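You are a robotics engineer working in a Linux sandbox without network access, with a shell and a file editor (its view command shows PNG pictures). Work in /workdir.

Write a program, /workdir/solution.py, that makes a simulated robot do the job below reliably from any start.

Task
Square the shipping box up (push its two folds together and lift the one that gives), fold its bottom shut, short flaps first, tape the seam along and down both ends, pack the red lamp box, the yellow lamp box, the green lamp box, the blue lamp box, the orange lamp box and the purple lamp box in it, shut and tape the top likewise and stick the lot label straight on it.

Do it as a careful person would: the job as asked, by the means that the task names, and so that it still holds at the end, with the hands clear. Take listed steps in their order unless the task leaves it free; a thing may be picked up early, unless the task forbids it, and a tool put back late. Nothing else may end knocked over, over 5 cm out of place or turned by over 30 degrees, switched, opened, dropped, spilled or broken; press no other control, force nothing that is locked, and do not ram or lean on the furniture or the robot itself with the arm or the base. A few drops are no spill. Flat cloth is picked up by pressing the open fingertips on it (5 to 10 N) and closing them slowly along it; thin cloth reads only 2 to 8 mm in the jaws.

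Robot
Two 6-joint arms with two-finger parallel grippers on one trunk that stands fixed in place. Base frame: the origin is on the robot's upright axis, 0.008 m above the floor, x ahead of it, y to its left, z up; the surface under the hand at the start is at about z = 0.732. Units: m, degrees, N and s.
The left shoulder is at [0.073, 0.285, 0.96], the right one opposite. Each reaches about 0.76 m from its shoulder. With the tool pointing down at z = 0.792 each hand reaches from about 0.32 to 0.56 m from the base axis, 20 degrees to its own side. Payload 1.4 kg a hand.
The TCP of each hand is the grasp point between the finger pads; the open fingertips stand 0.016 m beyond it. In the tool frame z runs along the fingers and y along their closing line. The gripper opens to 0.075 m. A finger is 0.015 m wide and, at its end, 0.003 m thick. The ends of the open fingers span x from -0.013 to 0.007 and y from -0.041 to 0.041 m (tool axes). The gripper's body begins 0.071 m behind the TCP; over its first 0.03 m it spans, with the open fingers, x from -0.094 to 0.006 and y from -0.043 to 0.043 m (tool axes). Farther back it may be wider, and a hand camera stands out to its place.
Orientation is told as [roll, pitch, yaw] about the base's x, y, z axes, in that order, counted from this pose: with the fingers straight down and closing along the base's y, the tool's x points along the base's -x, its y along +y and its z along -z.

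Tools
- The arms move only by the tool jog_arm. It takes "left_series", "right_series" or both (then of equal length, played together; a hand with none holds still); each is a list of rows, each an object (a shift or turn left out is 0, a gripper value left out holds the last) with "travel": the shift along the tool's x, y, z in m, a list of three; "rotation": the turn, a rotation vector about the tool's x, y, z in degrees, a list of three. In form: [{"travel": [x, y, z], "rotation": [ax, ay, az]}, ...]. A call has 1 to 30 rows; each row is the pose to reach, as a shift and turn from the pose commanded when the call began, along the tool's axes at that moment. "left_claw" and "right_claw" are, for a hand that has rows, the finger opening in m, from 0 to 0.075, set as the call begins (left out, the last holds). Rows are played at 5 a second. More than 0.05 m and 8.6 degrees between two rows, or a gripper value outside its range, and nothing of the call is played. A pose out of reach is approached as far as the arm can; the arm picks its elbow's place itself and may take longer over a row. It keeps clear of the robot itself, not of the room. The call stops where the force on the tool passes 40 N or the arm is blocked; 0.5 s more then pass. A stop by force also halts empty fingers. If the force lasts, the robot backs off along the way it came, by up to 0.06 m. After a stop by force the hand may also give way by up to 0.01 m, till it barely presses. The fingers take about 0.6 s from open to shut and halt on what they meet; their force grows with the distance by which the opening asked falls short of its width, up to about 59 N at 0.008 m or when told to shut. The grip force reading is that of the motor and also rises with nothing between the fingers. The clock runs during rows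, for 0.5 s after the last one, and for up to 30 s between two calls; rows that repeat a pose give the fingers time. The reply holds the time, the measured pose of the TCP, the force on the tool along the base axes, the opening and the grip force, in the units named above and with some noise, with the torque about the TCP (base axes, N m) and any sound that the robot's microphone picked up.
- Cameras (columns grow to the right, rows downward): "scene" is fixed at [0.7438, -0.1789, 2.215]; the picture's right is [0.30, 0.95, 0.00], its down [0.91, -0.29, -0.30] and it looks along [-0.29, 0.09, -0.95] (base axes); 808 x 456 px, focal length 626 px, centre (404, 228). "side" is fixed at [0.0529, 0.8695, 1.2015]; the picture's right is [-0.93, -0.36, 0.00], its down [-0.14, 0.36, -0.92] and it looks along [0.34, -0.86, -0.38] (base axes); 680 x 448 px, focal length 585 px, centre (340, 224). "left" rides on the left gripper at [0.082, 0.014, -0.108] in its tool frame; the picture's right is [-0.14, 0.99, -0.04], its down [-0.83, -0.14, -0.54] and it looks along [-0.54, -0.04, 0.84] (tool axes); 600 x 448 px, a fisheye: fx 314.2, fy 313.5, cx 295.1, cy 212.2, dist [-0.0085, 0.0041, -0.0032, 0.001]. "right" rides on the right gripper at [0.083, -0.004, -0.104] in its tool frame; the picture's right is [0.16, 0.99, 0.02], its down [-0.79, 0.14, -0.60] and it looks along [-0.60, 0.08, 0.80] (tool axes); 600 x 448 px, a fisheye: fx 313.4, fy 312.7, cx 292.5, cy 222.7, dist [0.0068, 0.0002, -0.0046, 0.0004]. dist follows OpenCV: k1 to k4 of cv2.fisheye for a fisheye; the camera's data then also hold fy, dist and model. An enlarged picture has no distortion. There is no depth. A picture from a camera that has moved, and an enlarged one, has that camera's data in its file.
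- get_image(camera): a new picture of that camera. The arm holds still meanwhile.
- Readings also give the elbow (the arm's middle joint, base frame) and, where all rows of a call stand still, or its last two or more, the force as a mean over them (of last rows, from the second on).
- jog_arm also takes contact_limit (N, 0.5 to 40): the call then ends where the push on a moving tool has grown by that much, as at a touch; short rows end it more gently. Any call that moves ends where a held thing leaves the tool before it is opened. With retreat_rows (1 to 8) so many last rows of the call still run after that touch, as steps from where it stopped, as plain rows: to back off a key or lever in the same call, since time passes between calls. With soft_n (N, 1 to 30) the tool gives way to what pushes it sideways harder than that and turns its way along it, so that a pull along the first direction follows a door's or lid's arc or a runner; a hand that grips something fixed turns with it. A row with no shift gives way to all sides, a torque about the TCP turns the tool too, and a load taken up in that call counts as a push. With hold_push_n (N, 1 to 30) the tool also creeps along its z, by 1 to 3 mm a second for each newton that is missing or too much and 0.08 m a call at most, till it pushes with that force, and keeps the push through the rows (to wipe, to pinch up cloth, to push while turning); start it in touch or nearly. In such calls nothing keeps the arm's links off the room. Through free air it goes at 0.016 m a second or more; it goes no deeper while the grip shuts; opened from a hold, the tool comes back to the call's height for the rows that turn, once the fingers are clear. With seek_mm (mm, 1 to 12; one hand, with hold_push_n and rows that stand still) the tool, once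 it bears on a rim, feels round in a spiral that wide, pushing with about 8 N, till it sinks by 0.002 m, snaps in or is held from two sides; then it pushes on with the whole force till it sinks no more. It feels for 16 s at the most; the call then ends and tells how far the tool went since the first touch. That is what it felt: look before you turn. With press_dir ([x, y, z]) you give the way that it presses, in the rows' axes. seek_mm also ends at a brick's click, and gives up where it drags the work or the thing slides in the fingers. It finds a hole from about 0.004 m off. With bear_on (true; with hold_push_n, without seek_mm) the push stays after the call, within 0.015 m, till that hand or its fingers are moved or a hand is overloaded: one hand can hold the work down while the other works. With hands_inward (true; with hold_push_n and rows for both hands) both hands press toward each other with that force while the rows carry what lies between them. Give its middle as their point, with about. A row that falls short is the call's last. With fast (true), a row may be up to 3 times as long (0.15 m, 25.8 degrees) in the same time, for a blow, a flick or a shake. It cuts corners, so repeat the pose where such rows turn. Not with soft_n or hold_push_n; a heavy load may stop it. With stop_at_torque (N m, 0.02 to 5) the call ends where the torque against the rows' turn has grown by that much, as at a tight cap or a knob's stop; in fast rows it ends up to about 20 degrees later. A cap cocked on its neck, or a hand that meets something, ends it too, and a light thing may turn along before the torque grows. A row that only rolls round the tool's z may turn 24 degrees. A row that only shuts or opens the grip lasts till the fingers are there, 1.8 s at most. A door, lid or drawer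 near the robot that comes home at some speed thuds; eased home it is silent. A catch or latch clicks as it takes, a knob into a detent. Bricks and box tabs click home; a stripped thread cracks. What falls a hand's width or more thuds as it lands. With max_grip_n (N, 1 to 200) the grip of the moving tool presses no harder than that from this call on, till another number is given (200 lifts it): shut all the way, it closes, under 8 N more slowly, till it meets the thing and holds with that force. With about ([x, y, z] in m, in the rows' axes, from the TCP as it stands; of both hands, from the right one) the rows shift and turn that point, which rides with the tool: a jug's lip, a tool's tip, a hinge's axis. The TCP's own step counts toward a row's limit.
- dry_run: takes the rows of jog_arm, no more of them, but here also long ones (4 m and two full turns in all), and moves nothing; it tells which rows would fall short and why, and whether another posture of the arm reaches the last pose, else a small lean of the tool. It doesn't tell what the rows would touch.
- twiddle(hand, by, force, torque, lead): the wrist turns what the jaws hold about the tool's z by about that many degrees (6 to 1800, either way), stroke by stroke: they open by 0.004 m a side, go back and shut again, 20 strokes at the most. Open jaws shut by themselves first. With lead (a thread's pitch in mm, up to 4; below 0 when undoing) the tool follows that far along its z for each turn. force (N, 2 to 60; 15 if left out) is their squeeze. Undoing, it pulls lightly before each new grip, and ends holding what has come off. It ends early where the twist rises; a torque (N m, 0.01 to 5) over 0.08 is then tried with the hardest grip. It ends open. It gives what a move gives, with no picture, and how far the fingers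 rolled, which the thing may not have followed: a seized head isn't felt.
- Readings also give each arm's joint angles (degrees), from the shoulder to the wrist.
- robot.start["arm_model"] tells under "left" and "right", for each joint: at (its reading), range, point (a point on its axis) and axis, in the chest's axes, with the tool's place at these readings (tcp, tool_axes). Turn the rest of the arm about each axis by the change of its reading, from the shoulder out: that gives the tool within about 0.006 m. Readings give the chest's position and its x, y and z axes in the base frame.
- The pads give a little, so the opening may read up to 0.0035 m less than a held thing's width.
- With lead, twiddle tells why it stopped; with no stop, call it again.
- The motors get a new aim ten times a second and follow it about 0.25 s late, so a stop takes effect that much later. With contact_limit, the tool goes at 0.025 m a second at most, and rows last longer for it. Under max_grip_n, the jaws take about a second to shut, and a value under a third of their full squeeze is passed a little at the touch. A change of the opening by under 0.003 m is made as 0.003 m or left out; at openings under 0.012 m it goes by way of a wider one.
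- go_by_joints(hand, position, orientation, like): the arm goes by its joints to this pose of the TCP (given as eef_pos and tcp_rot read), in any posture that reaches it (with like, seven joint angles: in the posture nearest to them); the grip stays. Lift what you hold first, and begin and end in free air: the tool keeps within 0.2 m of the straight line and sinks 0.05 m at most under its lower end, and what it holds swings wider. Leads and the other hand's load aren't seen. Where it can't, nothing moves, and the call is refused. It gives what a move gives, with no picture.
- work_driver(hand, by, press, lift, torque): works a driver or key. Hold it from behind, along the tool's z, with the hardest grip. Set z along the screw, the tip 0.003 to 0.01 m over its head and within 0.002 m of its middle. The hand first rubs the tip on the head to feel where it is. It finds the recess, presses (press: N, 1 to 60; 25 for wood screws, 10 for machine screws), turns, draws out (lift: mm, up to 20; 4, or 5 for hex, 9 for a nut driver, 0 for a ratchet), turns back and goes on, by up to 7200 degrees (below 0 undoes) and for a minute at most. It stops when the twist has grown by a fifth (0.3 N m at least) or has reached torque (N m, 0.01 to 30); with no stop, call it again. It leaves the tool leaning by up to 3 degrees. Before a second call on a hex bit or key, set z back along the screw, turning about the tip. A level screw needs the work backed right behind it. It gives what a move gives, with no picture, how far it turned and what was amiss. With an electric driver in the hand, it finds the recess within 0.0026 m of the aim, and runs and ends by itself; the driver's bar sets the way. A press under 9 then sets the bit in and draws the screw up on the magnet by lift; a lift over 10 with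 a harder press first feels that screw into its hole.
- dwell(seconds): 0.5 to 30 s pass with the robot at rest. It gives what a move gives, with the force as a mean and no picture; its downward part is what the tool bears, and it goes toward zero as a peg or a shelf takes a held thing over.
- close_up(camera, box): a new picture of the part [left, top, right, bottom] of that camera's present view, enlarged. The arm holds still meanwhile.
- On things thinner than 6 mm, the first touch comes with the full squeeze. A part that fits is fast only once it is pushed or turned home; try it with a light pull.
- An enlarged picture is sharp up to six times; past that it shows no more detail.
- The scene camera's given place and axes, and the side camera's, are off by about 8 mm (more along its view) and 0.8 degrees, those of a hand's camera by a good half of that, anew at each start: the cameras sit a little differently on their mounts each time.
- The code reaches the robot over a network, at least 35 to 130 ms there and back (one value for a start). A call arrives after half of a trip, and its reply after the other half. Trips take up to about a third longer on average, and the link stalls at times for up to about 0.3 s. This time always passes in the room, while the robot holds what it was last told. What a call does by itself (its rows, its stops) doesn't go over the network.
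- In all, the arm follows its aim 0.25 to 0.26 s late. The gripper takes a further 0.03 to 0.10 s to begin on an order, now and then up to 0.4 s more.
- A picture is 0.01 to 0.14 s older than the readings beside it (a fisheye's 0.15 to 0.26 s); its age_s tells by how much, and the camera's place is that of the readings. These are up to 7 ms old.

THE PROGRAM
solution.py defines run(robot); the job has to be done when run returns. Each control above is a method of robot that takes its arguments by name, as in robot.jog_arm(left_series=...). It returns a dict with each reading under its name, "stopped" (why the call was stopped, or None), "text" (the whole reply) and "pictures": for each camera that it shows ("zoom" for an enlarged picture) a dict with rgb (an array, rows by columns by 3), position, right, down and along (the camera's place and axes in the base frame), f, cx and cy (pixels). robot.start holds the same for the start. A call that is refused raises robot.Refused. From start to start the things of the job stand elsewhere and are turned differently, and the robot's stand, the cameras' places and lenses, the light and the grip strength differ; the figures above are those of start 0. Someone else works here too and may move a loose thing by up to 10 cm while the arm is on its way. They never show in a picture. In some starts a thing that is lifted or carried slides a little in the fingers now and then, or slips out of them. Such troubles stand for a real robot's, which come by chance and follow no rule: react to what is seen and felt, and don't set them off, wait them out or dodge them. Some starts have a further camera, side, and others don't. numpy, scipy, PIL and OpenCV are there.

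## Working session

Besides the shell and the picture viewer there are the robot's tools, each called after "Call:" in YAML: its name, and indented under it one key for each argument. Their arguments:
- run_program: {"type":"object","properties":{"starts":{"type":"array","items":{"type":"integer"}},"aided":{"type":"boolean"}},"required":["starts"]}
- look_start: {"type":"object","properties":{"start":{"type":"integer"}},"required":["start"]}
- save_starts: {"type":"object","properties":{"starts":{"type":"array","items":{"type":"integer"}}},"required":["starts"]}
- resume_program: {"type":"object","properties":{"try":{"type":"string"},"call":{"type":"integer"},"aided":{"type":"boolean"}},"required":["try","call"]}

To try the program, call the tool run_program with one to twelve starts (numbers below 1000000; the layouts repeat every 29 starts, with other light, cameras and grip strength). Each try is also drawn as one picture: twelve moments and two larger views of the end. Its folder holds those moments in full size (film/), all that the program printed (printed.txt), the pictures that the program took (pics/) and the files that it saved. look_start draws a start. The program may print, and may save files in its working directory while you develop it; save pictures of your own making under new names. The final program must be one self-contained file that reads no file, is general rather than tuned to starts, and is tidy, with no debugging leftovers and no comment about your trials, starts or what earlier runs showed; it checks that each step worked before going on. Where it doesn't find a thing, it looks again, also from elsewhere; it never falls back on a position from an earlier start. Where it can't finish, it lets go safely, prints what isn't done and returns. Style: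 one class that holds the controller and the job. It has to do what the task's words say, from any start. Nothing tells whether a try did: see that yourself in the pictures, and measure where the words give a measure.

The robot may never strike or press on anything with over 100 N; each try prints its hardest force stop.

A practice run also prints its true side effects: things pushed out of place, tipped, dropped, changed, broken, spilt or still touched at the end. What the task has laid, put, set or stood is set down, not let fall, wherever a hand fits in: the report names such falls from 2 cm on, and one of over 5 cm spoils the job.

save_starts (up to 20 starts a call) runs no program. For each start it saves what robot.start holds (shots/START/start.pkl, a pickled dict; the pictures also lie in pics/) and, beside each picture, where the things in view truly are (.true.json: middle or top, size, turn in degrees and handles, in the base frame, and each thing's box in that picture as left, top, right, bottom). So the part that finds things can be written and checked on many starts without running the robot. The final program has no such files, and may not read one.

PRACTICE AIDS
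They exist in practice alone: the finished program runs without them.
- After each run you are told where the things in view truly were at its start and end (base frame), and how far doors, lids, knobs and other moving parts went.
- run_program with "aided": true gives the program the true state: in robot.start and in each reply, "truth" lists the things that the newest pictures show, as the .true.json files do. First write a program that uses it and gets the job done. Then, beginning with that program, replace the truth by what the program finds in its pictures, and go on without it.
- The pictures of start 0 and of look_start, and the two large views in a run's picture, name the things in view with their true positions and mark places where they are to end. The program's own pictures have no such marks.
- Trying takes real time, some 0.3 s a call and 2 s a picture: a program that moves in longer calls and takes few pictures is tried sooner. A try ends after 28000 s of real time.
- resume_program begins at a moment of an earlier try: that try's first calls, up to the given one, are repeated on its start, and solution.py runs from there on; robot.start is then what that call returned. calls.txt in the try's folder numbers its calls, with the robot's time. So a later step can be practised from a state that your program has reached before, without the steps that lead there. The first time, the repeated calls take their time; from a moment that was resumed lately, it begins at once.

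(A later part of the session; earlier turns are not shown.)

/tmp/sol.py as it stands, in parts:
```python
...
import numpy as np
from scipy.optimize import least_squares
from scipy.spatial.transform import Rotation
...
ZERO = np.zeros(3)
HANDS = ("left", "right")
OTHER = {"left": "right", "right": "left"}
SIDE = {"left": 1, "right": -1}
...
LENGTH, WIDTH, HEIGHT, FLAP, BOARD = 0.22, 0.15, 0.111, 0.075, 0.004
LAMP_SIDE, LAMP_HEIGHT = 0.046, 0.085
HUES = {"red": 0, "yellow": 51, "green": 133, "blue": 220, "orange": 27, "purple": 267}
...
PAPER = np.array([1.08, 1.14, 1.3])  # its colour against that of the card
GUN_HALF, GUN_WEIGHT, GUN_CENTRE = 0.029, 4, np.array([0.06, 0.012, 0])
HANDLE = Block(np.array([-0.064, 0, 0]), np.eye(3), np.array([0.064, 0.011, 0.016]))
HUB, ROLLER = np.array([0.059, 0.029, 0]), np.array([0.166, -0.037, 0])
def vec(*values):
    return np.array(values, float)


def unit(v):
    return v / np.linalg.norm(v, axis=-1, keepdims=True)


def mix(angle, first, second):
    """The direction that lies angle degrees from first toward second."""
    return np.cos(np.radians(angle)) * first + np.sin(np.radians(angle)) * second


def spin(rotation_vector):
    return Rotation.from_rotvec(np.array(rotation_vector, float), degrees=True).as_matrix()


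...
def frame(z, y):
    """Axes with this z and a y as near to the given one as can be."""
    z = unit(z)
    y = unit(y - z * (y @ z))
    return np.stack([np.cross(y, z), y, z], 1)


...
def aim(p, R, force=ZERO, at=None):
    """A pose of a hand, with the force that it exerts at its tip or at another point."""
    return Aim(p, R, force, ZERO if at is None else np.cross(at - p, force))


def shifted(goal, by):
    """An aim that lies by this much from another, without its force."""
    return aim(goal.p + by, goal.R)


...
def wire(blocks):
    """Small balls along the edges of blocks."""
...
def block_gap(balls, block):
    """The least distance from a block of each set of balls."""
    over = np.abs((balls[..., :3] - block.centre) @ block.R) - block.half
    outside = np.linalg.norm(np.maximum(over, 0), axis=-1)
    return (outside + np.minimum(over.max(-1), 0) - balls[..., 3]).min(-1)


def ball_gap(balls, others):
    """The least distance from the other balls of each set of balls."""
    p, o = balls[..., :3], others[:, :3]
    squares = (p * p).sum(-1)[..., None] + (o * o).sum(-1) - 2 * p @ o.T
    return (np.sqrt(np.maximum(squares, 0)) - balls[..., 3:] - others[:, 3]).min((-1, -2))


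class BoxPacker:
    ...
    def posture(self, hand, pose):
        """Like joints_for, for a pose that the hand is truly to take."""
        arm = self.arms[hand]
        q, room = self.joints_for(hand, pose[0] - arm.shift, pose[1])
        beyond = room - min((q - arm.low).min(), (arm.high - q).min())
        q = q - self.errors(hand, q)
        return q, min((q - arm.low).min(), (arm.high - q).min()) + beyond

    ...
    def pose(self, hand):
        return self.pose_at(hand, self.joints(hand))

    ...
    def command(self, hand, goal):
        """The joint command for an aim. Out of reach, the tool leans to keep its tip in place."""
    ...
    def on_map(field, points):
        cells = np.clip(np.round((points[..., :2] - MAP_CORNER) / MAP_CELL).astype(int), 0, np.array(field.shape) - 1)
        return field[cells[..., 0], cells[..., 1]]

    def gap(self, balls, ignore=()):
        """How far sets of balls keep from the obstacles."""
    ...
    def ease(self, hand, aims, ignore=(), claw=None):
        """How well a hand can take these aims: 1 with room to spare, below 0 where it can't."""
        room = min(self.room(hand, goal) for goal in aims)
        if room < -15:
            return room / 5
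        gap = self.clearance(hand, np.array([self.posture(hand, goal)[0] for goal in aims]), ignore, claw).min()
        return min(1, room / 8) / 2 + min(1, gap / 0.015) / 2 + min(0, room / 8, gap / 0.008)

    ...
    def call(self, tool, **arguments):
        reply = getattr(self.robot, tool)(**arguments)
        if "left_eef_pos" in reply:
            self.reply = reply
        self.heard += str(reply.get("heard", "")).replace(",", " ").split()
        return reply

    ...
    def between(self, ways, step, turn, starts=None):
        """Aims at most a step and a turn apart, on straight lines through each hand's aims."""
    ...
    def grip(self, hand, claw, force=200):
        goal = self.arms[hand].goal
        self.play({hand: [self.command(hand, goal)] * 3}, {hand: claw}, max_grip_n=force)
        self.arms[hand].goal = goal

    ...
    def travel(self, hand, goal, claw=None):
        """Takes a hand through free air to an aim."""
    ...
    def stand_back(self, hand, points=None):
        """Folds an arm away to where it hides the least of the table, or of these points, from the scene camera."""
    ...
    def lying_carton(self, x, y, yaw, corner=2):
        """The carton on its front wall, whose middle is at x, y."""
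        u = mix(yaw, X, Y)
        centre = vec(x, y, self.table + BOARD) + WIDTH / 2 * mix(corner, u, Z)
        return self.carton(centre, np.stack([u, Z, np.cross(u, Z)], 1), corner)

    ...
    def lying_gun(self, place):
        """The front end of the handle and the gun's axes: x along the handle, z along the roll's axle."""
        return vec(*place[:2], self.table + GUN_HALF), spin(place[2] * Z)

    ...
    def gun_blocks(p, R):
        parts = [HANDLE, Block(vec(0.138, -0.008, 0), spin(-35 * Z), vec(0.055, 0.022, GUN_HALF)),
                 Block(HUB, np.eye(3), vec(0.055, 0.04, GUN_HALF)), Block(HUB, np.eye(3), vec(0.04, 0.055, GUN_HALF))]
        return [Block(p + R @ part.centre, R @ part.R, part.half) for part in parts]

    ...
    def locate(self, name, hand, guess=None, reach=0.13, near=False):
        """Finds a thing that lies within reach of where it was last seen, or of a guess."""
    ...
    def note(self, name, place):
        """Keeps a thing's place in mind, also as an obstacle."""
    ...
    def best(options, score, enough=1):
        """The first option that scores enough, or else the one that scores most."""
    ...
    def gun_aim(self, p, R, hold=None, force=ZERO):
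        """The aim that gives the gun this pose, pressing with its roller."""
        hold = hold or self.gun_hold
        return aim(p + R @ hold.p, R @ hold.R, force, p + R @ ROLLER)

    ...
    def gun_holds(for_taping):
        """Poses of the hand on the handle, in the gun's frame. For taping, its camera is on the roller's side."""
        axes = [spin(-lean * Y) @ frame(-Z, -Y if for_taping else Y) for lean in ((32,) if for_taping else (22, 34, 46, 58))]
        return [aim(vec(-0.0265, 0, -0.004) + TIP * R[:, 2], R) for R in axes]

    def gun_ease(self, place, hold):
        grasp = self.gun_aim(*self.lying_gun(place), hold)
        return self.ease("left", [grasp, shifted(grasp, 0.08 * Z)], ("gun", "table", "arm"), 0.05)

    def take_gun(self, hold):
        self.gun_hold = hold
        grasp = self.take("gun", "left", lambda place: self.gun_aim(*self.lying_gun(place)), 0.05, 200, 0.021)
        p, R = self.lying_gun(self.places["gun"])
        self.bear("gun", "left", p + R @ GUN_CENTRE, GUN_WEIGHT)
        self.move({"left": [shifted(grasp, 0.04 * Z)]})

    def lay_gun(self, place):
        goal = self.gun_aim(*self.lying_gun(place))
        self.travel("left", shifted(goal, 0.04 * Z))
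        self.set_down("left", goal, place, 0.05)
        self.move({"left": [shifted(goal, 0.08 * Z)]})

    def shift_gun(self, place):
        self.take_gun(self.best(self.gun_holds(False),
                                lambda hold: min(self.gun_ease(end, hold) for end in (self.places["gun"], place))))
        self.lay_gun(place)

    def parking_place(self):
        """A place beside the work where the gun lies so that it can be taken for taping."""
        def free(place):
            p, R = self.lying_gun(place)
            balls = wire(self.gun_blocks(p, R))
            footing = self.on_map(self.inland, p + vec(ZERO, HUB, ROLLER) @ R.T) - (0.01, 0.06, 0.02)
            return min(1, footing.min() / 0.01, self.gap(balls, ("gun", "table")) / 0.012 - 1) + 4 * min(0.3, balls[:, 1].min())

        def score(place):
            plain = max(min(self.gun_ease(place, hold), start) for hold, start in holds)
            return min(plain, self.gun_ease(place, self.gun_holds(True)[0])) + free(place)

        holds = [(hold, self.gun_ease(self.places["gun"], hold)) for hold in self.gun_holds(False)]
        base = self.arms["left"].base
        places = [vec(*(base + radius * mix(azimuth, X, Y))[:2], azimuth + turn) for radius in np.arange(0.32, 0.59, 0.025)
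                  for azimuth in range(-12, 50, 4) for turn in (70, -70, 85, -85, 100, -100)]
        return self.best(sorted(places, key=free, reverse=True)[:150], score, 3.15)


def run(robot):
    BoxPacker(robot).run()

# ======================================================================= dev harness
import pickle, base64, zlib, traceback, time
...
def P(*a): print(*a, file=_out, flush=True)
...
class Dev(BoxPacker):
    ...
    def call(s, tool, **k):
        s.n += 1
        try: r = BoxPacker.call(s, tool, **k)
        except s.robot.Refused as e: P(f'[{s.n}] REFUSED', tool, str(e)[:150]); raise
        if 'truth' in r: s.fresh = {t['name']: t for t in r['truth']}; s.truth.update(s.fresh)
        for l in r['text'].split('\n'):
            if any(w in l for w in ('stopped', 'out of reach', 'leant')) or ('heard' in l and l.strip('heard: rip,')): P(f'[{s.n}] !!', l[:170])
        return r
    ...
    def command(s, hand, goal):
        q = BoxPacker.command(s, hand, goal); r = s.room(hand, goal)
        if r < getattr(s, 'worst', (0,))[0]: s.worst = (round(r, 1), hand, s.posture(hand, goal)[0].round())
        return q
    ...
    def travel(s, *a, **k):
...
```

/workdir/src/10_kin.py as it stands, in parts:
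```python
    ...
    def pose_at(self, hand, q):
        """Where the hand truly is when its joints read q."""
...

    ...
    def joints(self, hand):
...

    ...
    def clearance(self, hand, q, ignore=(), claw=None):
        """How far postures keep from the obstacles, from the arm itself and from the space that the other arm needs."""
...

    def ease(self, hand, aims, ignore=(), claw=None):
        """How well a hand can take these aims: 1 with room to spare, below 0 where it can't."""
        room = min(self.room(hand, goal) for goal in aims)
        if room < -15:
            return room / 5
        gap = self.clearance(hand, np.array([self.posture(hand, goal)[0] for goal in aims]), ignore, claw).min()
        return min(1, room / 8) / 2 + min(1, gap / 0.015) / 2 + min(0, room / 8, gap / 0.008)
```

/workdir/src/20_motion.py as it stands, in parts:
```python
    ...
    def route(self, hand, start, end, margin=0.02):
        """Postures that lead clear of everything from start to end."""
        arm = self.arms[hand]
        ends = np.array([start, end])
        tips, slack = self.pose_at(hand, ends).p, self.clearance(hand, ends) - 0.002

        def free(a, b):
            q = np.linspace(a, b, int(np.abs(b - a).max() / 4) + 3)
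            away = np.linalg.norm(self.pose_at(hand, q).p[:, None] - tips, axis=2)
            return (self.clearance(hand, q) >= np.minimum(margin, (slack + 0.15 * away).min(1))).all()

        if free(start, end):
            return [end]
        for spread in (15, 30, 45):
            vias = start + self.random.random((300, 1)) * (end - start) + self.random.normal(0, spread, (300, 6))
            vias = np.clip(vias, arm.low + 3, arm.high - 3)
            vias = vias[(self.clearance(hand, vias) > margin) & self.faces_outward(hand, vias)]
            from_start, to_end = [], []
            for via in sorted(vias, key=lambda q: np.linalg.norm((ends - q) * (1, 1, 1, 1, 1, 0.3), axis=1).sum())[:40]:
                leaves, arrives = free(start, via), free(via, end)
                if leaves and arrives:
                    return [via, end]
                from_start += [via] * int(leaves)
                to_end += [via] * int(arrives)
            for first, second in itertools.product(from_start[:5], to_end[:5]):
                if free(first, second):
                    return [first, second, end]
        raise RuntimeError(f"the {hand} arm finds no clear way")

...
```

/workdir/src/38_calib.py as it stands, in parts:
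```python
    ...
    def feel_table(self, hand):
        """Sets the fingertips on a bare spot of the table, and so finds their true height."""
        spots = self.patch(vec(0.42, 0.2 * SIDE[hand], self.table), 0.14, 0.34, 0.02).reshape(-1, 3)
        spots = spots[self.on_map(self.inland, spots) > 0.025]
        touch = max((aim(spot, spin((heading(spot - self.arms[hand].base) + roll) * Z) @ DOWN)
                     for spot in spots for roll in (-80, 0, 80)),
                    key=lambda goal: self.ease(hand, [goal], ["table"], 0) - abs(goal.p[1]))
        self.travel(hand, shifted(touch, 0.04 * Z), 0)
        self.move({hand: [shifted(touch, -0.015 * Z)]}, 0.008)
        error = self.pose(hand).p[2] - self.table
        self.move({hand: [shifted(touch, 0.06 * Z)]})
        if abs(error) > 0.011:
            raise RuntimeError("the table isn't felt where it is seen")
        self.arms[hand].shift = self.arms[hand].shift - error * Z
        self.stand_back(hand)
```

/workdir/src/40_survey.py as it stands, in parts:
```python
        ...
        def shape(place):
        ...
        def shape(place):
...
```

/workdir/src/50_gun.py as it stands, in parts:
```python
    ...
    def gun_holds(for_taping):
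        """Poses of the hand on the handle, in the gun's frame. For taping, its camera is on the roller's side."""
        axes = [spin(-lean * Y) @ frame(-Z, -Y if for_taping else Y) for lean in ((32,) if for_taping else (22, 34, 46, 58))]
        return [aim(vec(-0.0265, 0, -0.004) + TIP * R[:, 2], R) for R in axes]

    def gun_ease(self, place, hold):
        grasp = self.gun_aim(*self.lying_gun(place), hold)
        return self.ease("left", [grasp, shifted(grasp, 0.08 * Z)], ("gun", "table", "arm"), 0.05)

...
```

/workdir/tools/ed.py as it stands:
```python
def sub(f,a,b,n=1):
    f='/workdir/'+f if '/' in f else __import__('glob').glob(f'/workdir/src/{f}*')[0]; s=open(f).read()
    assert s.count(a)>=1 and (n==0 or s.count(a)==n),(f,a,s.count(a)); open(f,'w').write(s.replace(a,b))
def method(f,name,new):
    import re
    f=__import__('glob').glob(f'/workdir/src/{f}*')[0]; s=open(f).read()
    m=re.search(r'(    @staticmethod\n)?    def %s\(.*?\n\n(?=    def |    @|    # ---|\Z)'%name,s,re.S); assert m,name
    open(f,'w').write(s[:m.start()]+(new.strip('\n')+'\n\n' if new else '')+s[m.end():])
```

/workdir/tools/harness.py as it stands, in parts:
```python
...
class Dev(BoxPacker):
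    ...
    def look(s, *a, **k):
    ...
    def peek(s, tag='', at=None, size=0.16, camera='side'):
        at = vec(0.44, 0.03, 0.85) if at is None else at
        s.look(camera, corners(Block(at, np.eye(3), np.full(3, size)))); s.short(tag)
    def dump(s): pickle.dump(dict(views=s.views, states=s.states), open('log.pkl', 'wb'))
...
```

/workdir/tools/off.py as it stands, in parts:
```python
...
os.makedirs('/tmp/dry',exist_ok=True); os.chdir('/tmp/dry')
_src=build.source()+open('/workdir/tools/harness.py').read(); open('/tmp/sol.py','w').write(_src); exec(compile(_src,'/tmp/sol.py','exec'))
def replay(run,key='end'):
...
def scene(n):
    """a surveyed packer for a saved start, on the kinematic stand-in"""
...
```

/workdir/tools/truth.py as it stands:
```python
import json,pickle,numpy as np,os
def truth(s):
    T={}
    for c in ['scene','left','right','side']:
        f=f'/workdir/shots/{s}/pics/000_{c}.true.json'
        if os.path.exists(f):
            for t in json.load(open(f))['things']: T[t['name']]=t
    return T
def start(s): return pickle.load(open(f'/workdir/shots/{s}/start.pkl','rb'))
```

View /workdir/view/a.png

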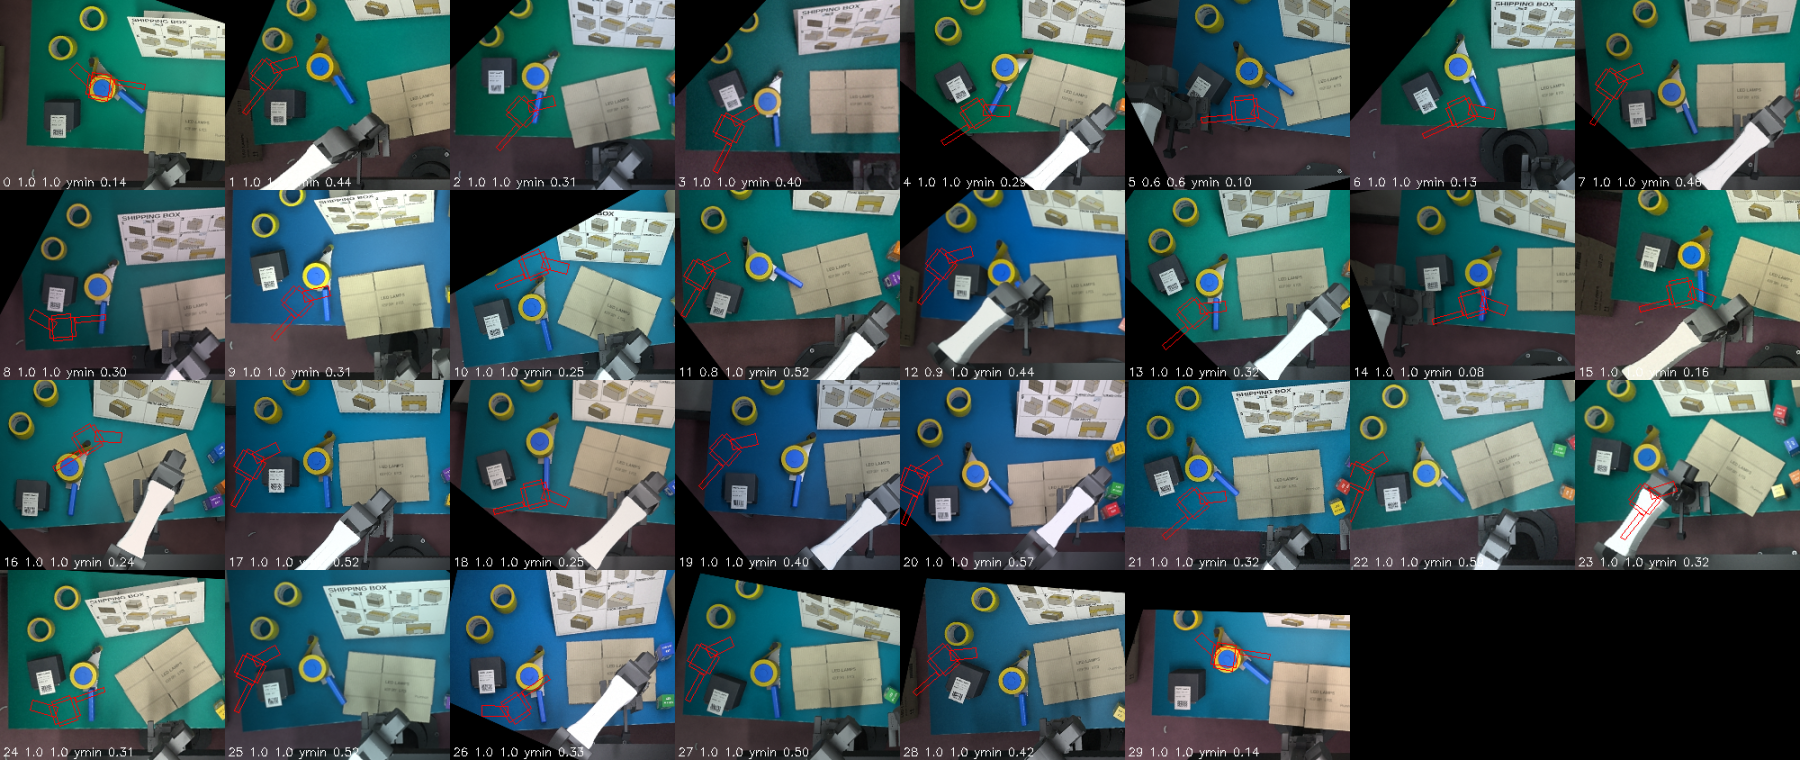

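```bash
cd /workdir && ./py - <<'EOF'
from ed import *
sub('00','np.array([0.06, 0.012, 0])','np.array([0.05, 0.01, 0])')
sub('00','import least_squares','import differential_evolution, least_squares')
method('50','best','''
    def choose(self, score, bounds, rounds=15, crowd=8):
        """The numbers within these bounds that score best."""
        return differential_evolution(lambda numbers: -score(numbers), bounds, "randtobest1bin", maxiter=rounds, tol=1e-3,
                                      popsize=crowd, seed=self.random, polish=False).x
'''.replace('"randtobest1bin"','strategy="randtobest1bin"'))
method('50','shift_gun','''
    def shift_gun(self, place):
        self.take_gun(max(self.gun_holds(False),
                          key=lambda hold: min(self.gun_ease(end, hold) for end in (self.places["gun"], place))))
        self.lay_gun(place)
''')
method('50','parking_place','''
    def parking_place(self):
        """A place beside the work where the gun lies so that it can be taken for taping."""
        def place_of(numbers):
            radius, azimuth, turn = numbers
            return vec(*(self.arms["left"].base + radius * mix(azimuth, X, Y))[:2], azimuth + turn + 62 * np.sign(turn))

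        def score(numbers):
            place = place_of(numbers)
            p, R = self.lying_gun(place)
            balls = wire(self.gun_blocks(p, R))
            footing = self.on_map(self.inland, p + vec(ZERO, HUB, ROLLER) @ R.T) - (0.01, 0.06, 0.02)
            free = min(1, footing.min() / 0.01, self.gap(balls, ("gun", "table")) / 0.01 - 1)
            aside = 4 * min(0.3, balls[:, 1].min()) - 0.3 * np.linalg.norm(place[:2] - self.places["gun"][:2])
            if free < 0:
                return free + aside - 2
            plain = max(min(self.gun_ease(place, hold), start) for hold, start in holds)
            return free + aside + min(plain, self.gun_ease(place, self.gun_holds(True)[0]))

        holds = [(hold, self.gun_ease(self.places["gun"], hold)) for hold in self.gun_holds(False)]
        return place_of(max((self.choose(score, [(0.3, 0.6), azimuths, (-45, 45)], 20, 12)
                             for azimuths in ((-15, 20), (20, 55))), key=score))
''')
EOF
cat > src/55_square.py <<'EOF'
    # ------------------------------------------------------------------ squaring the carton up

    def fold_aims(self, place, points, tilts, leans, squeeze=0, down=0):
        """Aims with the shut fingertips on the two folds, which lie at these points (along u, up)."""
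        u, a = mix(place[2], X, Y), mix(place[2], Y, -X)
        tips = [vec(*place[:2], self.table) + along * u + up * Z for along, up in points]
        push = squeeze * unit(tips[1] - tips[0])
        return {hand: aim(tip, spin(lean * u) @ spin(-SIDE[hand] * tilt * a) @ frame(-Z, -u), force)
                for hand, tip, tilt, lean, force in zip(HANDS, tips, tilts, leans, (push - down * Z, -push))}

    def opening_aims(self, place, leans, rise, tip=0):
        """The right wall stands at rise degrees, and the front wall is tipped up off the table."""
        hinge = vec(LENGTH / 2 + 0.002, 0.003)
        points = [hinge + 0.222 * mix(tip, -X, Y)[:2] - (0, 0.003), hinge + 0.149 * mix(rise, X, Y)[:2]]
        tilts = np.interp(tip, (0, 15, 40, 55), (28, 40, 40, 45)), np.interp(rise + tip, (25, 88, 128, 143), (15, 45, 45, 49))
        leans = np.maximum(leans, (np.interp(tip, (0, 45), (8, 20)), np.interp(rise, (25, 90), (15, 25))))
        return self.fold_aims(place, points, tilts, leans, np.interp(rise, (25, 60), (6, 3)), 3 * (tip == 0))

    def move_both(self, steps, step=0.01, turn=4):
        self.move({hand: [aims[hand] for aims in steps] for hand in HANDS}, step, turn)

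    def ease_of_both(self, steps, ignore):
        return min(self.ease(hand, [aims[hand] for aims in steps], ("arm", *ignore), 0) for hand in HANDS)

    def lift_aim(self, crease, yaw, pitch, skew, depth=0.047):
        """A pinch on a long flap that points down toward its crease by pitch degrees."""
        u, inward = mix(yaw, X, Y), mix(pitch, mix(yaw, Y, -X), -Z)
        return aim(crease - (FLAP - depth) * inward, frame(mix(skew, inward, u), np.cross(u, inward)))

    def upper_crease(self, place):
        corner = place[3] if len(place) > 3 else 90
        return (vec(*place[:2], self.table + 1.5 * BOARD) + WIDTH * mix(corner, mix(place[2], X, Y), Z)
                - HEIGHT / 2 * mix(place[2], Y, -X))

    def lift_ease(self, place, pitch, skew):
        aims = [self.lift_aim(self.upper_crease(place), place[2], pitch, skew, depth) for depth in (0.047, -0.02)]
        return self.ease("left", aims, ("carton", "arm"), 0.05) - (pitch + abs(skew)) / 100

    def squaring_place(self, start):
        """Where the carton is best opened, and how far the hands lean there."""
        def score(numbers):
            place, leans = numbers[:3], numbers[3:]
            way = [self.gap(sheet @ spin(yaw * Z).T @ np.eye(3, 4) + (x, y, 0, 0), ("carton", "table"))
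                   for x, y, yaw in np.linspace(start, place, 5)]
            free = min(1, way[-1] / 0.025, self.on_map(self.inland, place) / 0.02 - 3) + 100 * min(0, min(way) - min(way[0], 0.015))
            steps = [self.fold_aims(place, FOLDS, (22, 3), leans)]
            steps += [self.opening_aims(place, leans, *angles) for angles in ((25, 0), (88, 0), (88, 55))]
            lift = max(self.lift_ease(place, pitch, skew) for pitch, skew in ((5, 0), (15, 12), (20, 20)))
            far = np.linalg.norm((place - start) * (1, 1, 0.003))
            return free + self.ease_of_both(steps, ("carton", "table")) + lift - far - leans.sum() / 200

        sheet = wire(self.lying_carton(0, 0, 0)[6:])[:, :3]
        numbers = self.choose(score, [(0.4, 0.56), (-0.06, 0.18), (-115, -70), (5, 35), (5, 35)], 15, 6)
        return numbers[:3], numbers[3:]

    def reach_folds(self):
        """Sets the fingertips down just outside the two folds. Gives the hands' tilts and leans."""
        outside = FOLDS + vec((-0.011, 0.003), (0.011, 0.003))

        def aims(numbers):
            return self.fold_aims(self.places["carton"], outside, numbers[:2], numbers[2:])

        def score(numbers):
            return (sum(self.ease(hand, [goal], ("carton", "table", "arm"), 0) for hand, goal in aims(numbers).items())
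                    - np.abs(numbers - (22, 3, 8, 8)).sum() / 200)

        for _ in range(4):
            numbers = self.choose(score, [(-10, 22), (-25, 10), (0, 40), (0, 40)])
            planned = aims(numbers)
            for hand, goal in planned.items():
                self.travel(hand, shifted(goal, 0.1 * Z), 0)
            self.locate("carton", "left")
            goals = aims(numbers)
            if all(np.linalg.norm(self.pose(hand).p - goal.p - 0.1 * Z) < 0.015 for hand, goal in goals.items()):
                self.move_both([{hand: shifted(goal, 0.06 * Z) for hand, goal in goals.items()}, goals], 0.015)
                return numbers[:2], numbers[2:]
        raise RuntimeError("the carton doesn't stay in its place")

    def crack_open(self, place, leans):
        """Lifts the right fold a little and pushes the folds together till the carton gives."""
        def apart():
            return np.linalg.norm(self.pose("left").p - self.pose("right").p)

        self.move_both([self.fold_aims(place, FOLDS + vec((0, 0), (0, 0.005)), (22, 3), leans, 5, 3)], 0.006)
        flat = apart()
        raised = [FOLDS[0], FOLDS[0] + flat * mix(9, X, Y)[:2]]
        for squeeze in range(6, 31, 3):
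            self.move_both([self.fold_aims(place, raised, (28, 15), np.maximum(leans, (8, 15)), squeeze, 3)], 0.008, 3)
            P(squeeze, flat, apart(), self.pose("left").p, self.pose("right").p)
            if apart() < flat - 0.008:
                return
            flat = apart()

    def square_up(self):
        tilts, leans = self.reach_folds()
        start, held = self.places["carton"], FOLDS + (0, 0.003)
        place, new_leans = self.squaring_place(start)
        self.move_both([self.fold_aims(start, held, tilts, leans, 4)], 0.005)
        self.move_both([self.fold_aims(start + share * (place - start), held, tilts + share * ((22, 3) - tilts),
                                       leans + share * (new_leans - leans), 4) for share in (0.25, 0.5, 0.75, 1)])
        leans = new_leans
        self.crack_open(place, leans)
        self.move_both([self.opening_aims(place, leans, rise) for rise in (25, 30, 40, 50, 60, 70, 80, 88)])
        tipping = [self.opening_aims(place, leans, 88, tip) for tip in (0, 5, 10, 20, 30, 40, 50, 55)]
        self.move_both(tipping[1:])
        self.call("dwell", seconds=8)
        self.move_both(tipping[-2::-1])
        u = mix(place[2], X, Y)
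        self.move_both([{hand: shifted(goal, 0.02 * Z - 0.045 * SIDE[hand] * u) for hand, goal in tipping[0].items()}])
        self.note("carton", vec(*place, 90))
        for hand in HANDS:
            self.stand_back(hand)
        self.locate("carton", "left")

    def stand_up(self, target):
        """Takes the lying carton by a bottom flap and stands it on its top flaps."""
        place = self.places["carton"]
        pitch, skew = self.choose(lambda angles: self.lift_ease(place, *angles), [(5, 25), (-20, 22)])
        crease, yaw = self.upper_crease(place), place[2]
        pinch = self.lift_aim(crease, yaw, pitch, skew)
        self.travel("left", shifted(pinch, -0.075 * mix(yaw, Y, -X)), 0.05)
        self.move({"left": [pinch]})
        self.grip("left", 0)
        a = mix(target[2], Y, -X)
        edge = vec(*target[:2], self.table) - WIDTH / 2 * a
        arc = [self.lift_aim(edge + 0.239 * mix(angle + 38.9, -a, Z), target[2], np.interp(angle, (55, 90), (95, 90)), skew)
               for angle in (48, 60, 70, 80, 90)]
        self.move({"left": [self.lift_aim(crease + 0.07 * Z, yaw, 55, skew), shifted(arc[0], 0.03 * Z)]}, 0.012)
        self.move({"left": arc[1:]}, 0.01, 5)
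        self.grip("left", 0.04)
        self.move({"left": [shifted(arc[-1], 0.08 * Z)]})
        del self.obstacles["carton"]

EOF
./py - <<'EOF'
from ed import *
sub('00','LAMP_SIDE, LAMP','FOLDS = np.array([[-LENGTH / 2 - 0.001, 0], [LENGTH / 2 + WIDTH + 0.002, 0]])\nLAMP_SIDE, LAMP')
EOF
cat >> tools/off.py <<'EOF'
def pretend(b):
    """stand-in that finds things where it believes them to be, and logs the worst room and gap of all moves"""
    b.locate=lambda name,hand,*a,**k:b.places[name]; b.log=[]; mv=b.move
    def move(ways,*a,**k):
        rows=b.between(ways,.02,8); mv(ways,*a,**k); who=[f.name for f in traceback.extract_stack() if f.filename=='/tmp/sol.py' and f.name!='move_both'][-1]
        Q={h:np.array([b.posture(h,g)[0] for g in rows[h]]) for h in ways}
        for h in ways:
            room=min(b.room(h,g) for g in rows[h]); B=b.balls(h,Q[h])[:,2:]
            gaps={n:min(block_gap(B,x).min() for x in bl) for n,bl in b.obstacles.items() if n not in('carton','box','table')}
            gaps['clutter']=b.gap(B,list(b.obstacles)).min(); o=OTHER[h]; C=[b.command(h,g) for g in rows[h]]
            gaps['arm']=min(ball_gap(b.balls(h,q),b.balls(o,b.command(o,rows[o][i]) if o in ways else b.arms[o].commanded)) for i,q in enumerate(C))-.02
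            gaps['table']=block_gap(B,b.obstacles['table'][0]).min()+.012
            n=min(gaps,key=gaps.get); b.log.append((who,h,room,n,gaps[n]))
    b.move=move; b.opening=lambda h:getattr(b,'W',0.021); return b
def issues(b,skip=()):
    o={}
    for who,h,room,n,g in b.log:
        if room<0: k=f'{who}/{h[0]}/room'; o[k]=min(o.get(k,0),round(room))
        if g<.004 and (who,n) not in skip: k=f'{who}/{h[0]}/{n}'; o[k]=min(o.get(k,9),round(g*1000))
    return ' '.join(f'{k}:{v}' for k,v in o.items())
EOF
cat > tools/both.sh <<'EOF'
#!/bin/bash
# runs a script over all layouts on two cores
cd /workdir; export OMP_NUM_THREADS=1 OPENBLAS_NUM_THREADS=1
./py $1 $(seq 0 14) > /tmp/o1 2>&1 & ./py $1 $(seq 15 29) > /tmp/o2 2>&1; wait; cat /tmp/o1 /tmp/o2 | cut -c1-${2:-220}
EOF
chmod +x tools/both.sh
cat > /tmp/c13.py <<'EOF'
from off import *
for n in map(int,sys.argv[1:]):
    b=pretend(scene(n)); s=b.places['carton']
    try:
        b.shift_gun(b.parking_place()); b.square_up(); p=b.places['carton']; b.stand_up(vec(.45,.03,-72))
    except RuntimeError as e: print(e); p=s
    print(n,'ymin %.2f'%wire(b.obstacles['gun'])[:,1].min(),*s.round(2),'->',*p[:3].round(2),issues(b,[('take','gun'),('lay_gun','gun'),('set_down','gun')]))
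EOF
time tools/both.sh /tmp/c13.py
```

```text
the left arm finds no clear way
Traceback (most recent call last):
  File "/tmp/c13.py", line 7, in <module>
    print(n,'ymin %.2f'%wire(b.obstacles['gun'])[:,1].min(),*s.round(2),'->',*p[:3].round(2),issues(b,[('take','gun'),('lay_gun','gun'),('set_down','gun')]))
                             ~~~~~~~~~~~^^^^^^^
KeyError: 'gun'
15 ymin 0.33 0.54 -0.01 -109.0 -> 0.55 0.03 -92.99 reach_folds/l/room:-2 reach_folds/r/purple:3 stand_up/l/room:-78
16 ymin 0.33 0.46 0.16 -70.0 -> 0.49 0.17 -76.02 reach_folds/r/room:-12 stand_up/l/room:-80
the left arm finds no clear way
Traceback (most recent call last):
  File "/tmp/c13.py", line 7, in <module>
    print(n,'ymin %.2f'%wire(b.obstacles['gun'])[:,1].min(),*s.round(2),'->',*p[:3].round(2),issues(b,[('take','gun'),('lay_gun','gun'),('set_down','gun')]))
                             ~~~~~~~~~~~^^^^^^^
KeyError: 'gun'
real	0m54.501s
user	1m5.183s
sys	0m1.165s
```

```bash
cd /workdir && cat > /tmp/c14.py <<'EOF'
from off import *
for n in (0,17,15):
    b=pretend(scene(n)); p=b.parking_place(); print(p)
    try: b.shift_gun(p)
    except RuntimeError as e:
        g=shifted(b.gun_aim(*b.lying_gun(p)),.04*Z); q=b.posture('left',g)[0]; print(e,b.joints('left').round(),q.round(),b.clearance('left',np.linspace(b.joints('left'),q,9)))
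a=mix(-72,Y,-X); edge=vec(.45,.03,b.table)-.075*a
for skew in(-10,0,10,20,30): print(skew,[round(b.room('left',b.lift_aim(edge+.239*mix(t+38.9,-a,Z),-72,np.interp(t,(55,90),(95,90)),skew))) for t in (48,70,90)],[round(b.room('left',b.lift_aim(edge+.239*mix(128.9,-a,Z),-72,pi,skew))) for pi in (80,70,60)],'right',[round(b.room('right',b.lift_aim(edge+.239*mix(128.9,-a,Z),-72,pi,-skew))) for pi in (90,80,70,60)])
EOF
./py /tmp/c14.py
```

```text
[  0.5065   0.5749 -44.9224]
the left arm finds no clear way [ 13.  41.  86.  38. 112.  62.] [-37.  65.  45.  66.  68. -81.] [ 0.043   0.038   0.0237  0.0073 -0.0027 -0.0055 -0.0091 -0.002   0.019 ]
[  0.5359   0.6305 -29.1794]
the left arm finds no clear way [  0.  21. 146. -54.  94.   2.] [-49.  67.  50.  45.  34. -68.] [ 0.0347  0.007   0.0172 -0.0186 -0.0289 -0.0308 -0.0062  0.0083  0.019 ]
[  0.4428   0.5067 -60.3614]
-10 [-61, -71, -72] [-54, -36, -23] right [-68, -40, -17, 6]
0 [-42, -53, -53] [-35, -20, 14] right [-58, -33, 4, 10]
10 [-21, -33, -36] [-20, 17, 34] right [-48, -26, 13, 14]
20 [7, -13, -21] [16, 34, 49] right [-42, -21, 16, 17]
30 [23, 16, 14] [34, 48, 62] right [-36, -16, 19, 19]
```

```bash
cd /workdir && ./py - <<'EOF'
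from ed import *
sub('50','(22, 34, 46, 58)','(22, 33, 44)')
sub('50','("gun", "table", "arm"), 0.05','("gun", "arm"), 0.05')
sub('55','self.ease_of_both(steps, ("carton", "table"))','self.ease_of_both(steps, ["carton"])')
sub('55','("carton", "table", "arm"), 0','("carton", "arm"), 0')
sub('38','[goal], ["table"], 0)','[goal], (), 0)')
method('10','clearance','''
    def clearance(self, hand, q, ignore=(), claw=None, touch=()):
        """How far postures keep from the obstacles, from the arm itself and from the space that the other arm needs.

        The fingers and what they hold may touch the obstacles named in touch.
        """
        balls = self.balls(hand, q, claw)
        apart = np.linalg.norm(balls[..., :8, None, :3] - balls[..., None, 18::2, :3], axis=-1)
        gaps = [self.gap(balls[..., 2:, :], (*ignore, *touch)),
                (apart - balls[..., :8, 3:] - balls[..., None, 18::2, 3]).min((-1, -2))]
        body = balls[..., balls.reshape(-1, *balls.shape[-2:])[0, :, 3] > 0.005, :]
        gaps += [block_gap(body, block) for name in touch for block in self.obstacles[name]]
        if "arm" not in ignore:
            gaps.append(ball_gap(balls, self.balls(OTHER[hand], self.arms[OTHER[hand]].commanded)) - 0.02)
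        return np.min(gaps, 0)
''')
sub('10','def ease(self, hand, aims, ignore=(), claw=None):','def ease(self, hand, aims, ignore=(), claw=None, touch=("table",)):')
sub('10','for goal in aims]), ignore, claw).min()','for goal in aims]), ignore, claw, touch).min()')
sub('20','''            return [end]
''','''            return [end]
        for lift in (0.05, 0.1, 0.16):
            raised = [self.command(hand, shifted(self.pose_at(hand, q), (tips[:, 2].max() + lift - tip[2]) * Z))
                      for q, tip in zip(ends, tips)]
            if free(start, raised[0]) and free(*raised) and free(raised[1], end):
                return [*raised, end]
''')
sub('20','.max() / 4) + 3)','.max() / 3) + 3)')
sub('55','''        arc = [self.lift_aim(edge + 0.239 * mix(angle + 38.9, -a, Z), target[2], np.interp(angle, (55, 90), (95, 90)), skew)
               for angle in (48, 60, 70, 80, 90)]
        self.move({"left": [self.lift_aim(crease + 0.07 * Z, yaw, 55, skew), shifted(arc[0], 0.03 * Z)]}, 0.012)
        self.move({"left": arc[1:]}, 0.01, 5)
        self.grip("left", 0.04)
        self.move({"left": [shifted(arc[-1], 0.08 * Z)]})
''','''        arc = [self.lift_aim(edge + 0.241 * mix(angle + 39.5, -a, Z), target[2], 66, skew) for angle in (58, 66, 78, 92)]
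        self.move({"left": [self.lift_aim(crease + 0.085 * Z, yaw, 50, skew)]}, 0.012)
        self.peek("lifted")
        self.move({"left": [shifted(arc[0], 0.02 * Z)]}, 0.012)
        self.peek("carried")
        self.move({"left": arc[:2]}, 0.006)
        self.peek("set")
        self.grip("left", 0.035)
        self.peek("open")
        self.move({"left": arc[2:]}, 0.008)
        self.peek("stood")
        self.move({"left": [shifted(arc[-1], 0.07 * Z - 0.01 * a)]})
''')
sub('55','- WIDTH / 2 * a\n','- (WIDTH + BOARD) / 2 * a\n')
sub('tools/harness.py',"s.look(camera, corners","s.look(camera if camera in s.lenses else 'scene', corners")
EOF
sed -i "s/wire(b.obstacles\['gun'\])/wire(b.gun_blocks(*b.lying_gun(b.places['gun'])))/" /tmp/c13.py; time tools/both.sh /tmp/c13.py
```

```text
the left arm finds no clear way
0 ymin 0.13 0.38 0.02 -95.0 -> 0.38 0.02 -95.0 
the left arm finds no clear way
1 ymin 0.18 0.45 0.02 -78.0 -> 0.45 0.02 -78.0 
2 ymin 0.30 0.43 0.15 -77.0 -> 0.43 0.15 -80.74 stand_up/l/room:-30
3 ymin 0.30 0.47 0.07 -88.0 -> 0.52 0.07 -86.4 stand_up/l/room:-27
4 ymin 0.28 0.51 0.12 -106.0 -> 0.49 0.15 -80.15 reach_folds/l/room:-3 stand_up/l/room:-31
5 ymin 0.11 0.52 -0.02 -78.0 -> 0.53 -0.0 -82.29 reach_folds/r/room:-15 stand_up/l/room:-32
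6 ymin 0.15 0.5 -0.0 -81.0 -> 0.52 0.03 -84.74 reach_folds/r/room:-13 reach_folds/r/green:-8 square_up/r/green:-10 crack_open/r/green:1 stand_up/l/room:-28
the left arm finds no clear way
7 ymin 0.23 0.49 0.12 -89.0 -> 0.49 0.12 -89.0 
the left arm finds no clear way
8 ymin 0.23 0.37 0.03 -80.0 -> 0.37 0.03 -80.0 
9 ymin 0.30 0.42 0.14 -81.0 -> 0.52 0.13 -79.36 stand_up/l/room:-27
10 ymin 0.24 0.42 0.15 -112.0 -> 0.4 0.11 -89.45 stand_up/l/room:-27
11 ymin 0.31 0.52 0.16 -76.0 -> 0.53 0.17 -81.83 reach_folds/r/room:-13 stand_up/l/room:-28
the left arm finds no clear way
12 ymin 0.16 0.46 0.08 -85.0 -> 0.46 0.08 -85.0 
13 ymin 0.30 0.49 0.16 -84.0 -> 0.55 0.16 -91.6 stand_up/l/room:-27
the left arm finds no clear way
14 ymin 0.09 0.52 -0.07 -90.0 -> 0.52 -0.07 -90.0 
15 ymin 0.33 0.54 -0.01 -109.0 -> 0.55 0.03 -92.99 reach_folds/l/room:-2 reach_folds/r/purple:3 stand_up/l/room:-29
16 ymin 0.33 0.46 0.16 -70.0 -> 0.49 0.17 -76.35 reach_folds/r/room:-15 stand_up/l/room:-31
17 ymin 0.51 0.5 0.15 -86.0 -> 0.5 0.15 -79.0 stand_up/l/room:-30
18 ymin 0.27 0.55 0.11 -106.0 -> 0.54 0.14 -90.12 reach_folds/l/room:-14 stand_up/l/room:-31
19 ymin 0.30 0.51 0.0 -84.0 -> 0.51 0.02 -84.96 stand_up/l/room:-30
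the left arm finds no clear way
20 ymin 0.30 0.42 0.18 -86.0 -> 0.42 0.18 -86.0 
21 ymin 0.31 0.45 0.17 -85.0 -> 0.45 0.18 -79.36 stand_up/l/room:-28
the left arm finds no clear way
22 ymin 0.26 0.51 0.18 -70.0 -> 0.51 0.18 -70.0 
23 ymin 0.30 0.57 0.15 -121.0 -> 0.53 0.17 -101.11 reach_folds/l/room:-14 reach_folds/r/yellow:3 square_up/r/yellow:3 square_up/l/room:-13 stand_up/l/room:-32
24 ymin 0.30 0.41 0.1 -56.0 -> 0.47 0.11 -84.44 reach_folds/r/room:-15 stand_up/l/room:-31
25 ymin 0.28 0.41 0.13 -95.0 -> 0.4 0.12 -84.87 set_down/l/label:2 square_up/l/gun:-8 stand_up/l/room:-30
26 ymin 0.30 0.47 0.15 -88.0 -> 0.46 0.17 -77.87 square_up/l/gun:-11 square_up/r/green:-3 crack_open/l/gun:3 stand_up/l/room:-28
27 ymin 0.30 0.45 0.14 -85.0 -> 0.4 0.17 -78.05 stand_up/l/room:-27
the left arm finds no clear way
28 ymin 0.18 0.48 0.06 -80.0 -> 0.48 0.06 -80.0 
the left arm finds no clear way
29 ymin 0.13 0.38 0.02 -95.0 -> 0.38 0.02 -95.0 
real	4m48.390s
user	8m52.084s
sys	0m7.007s
```

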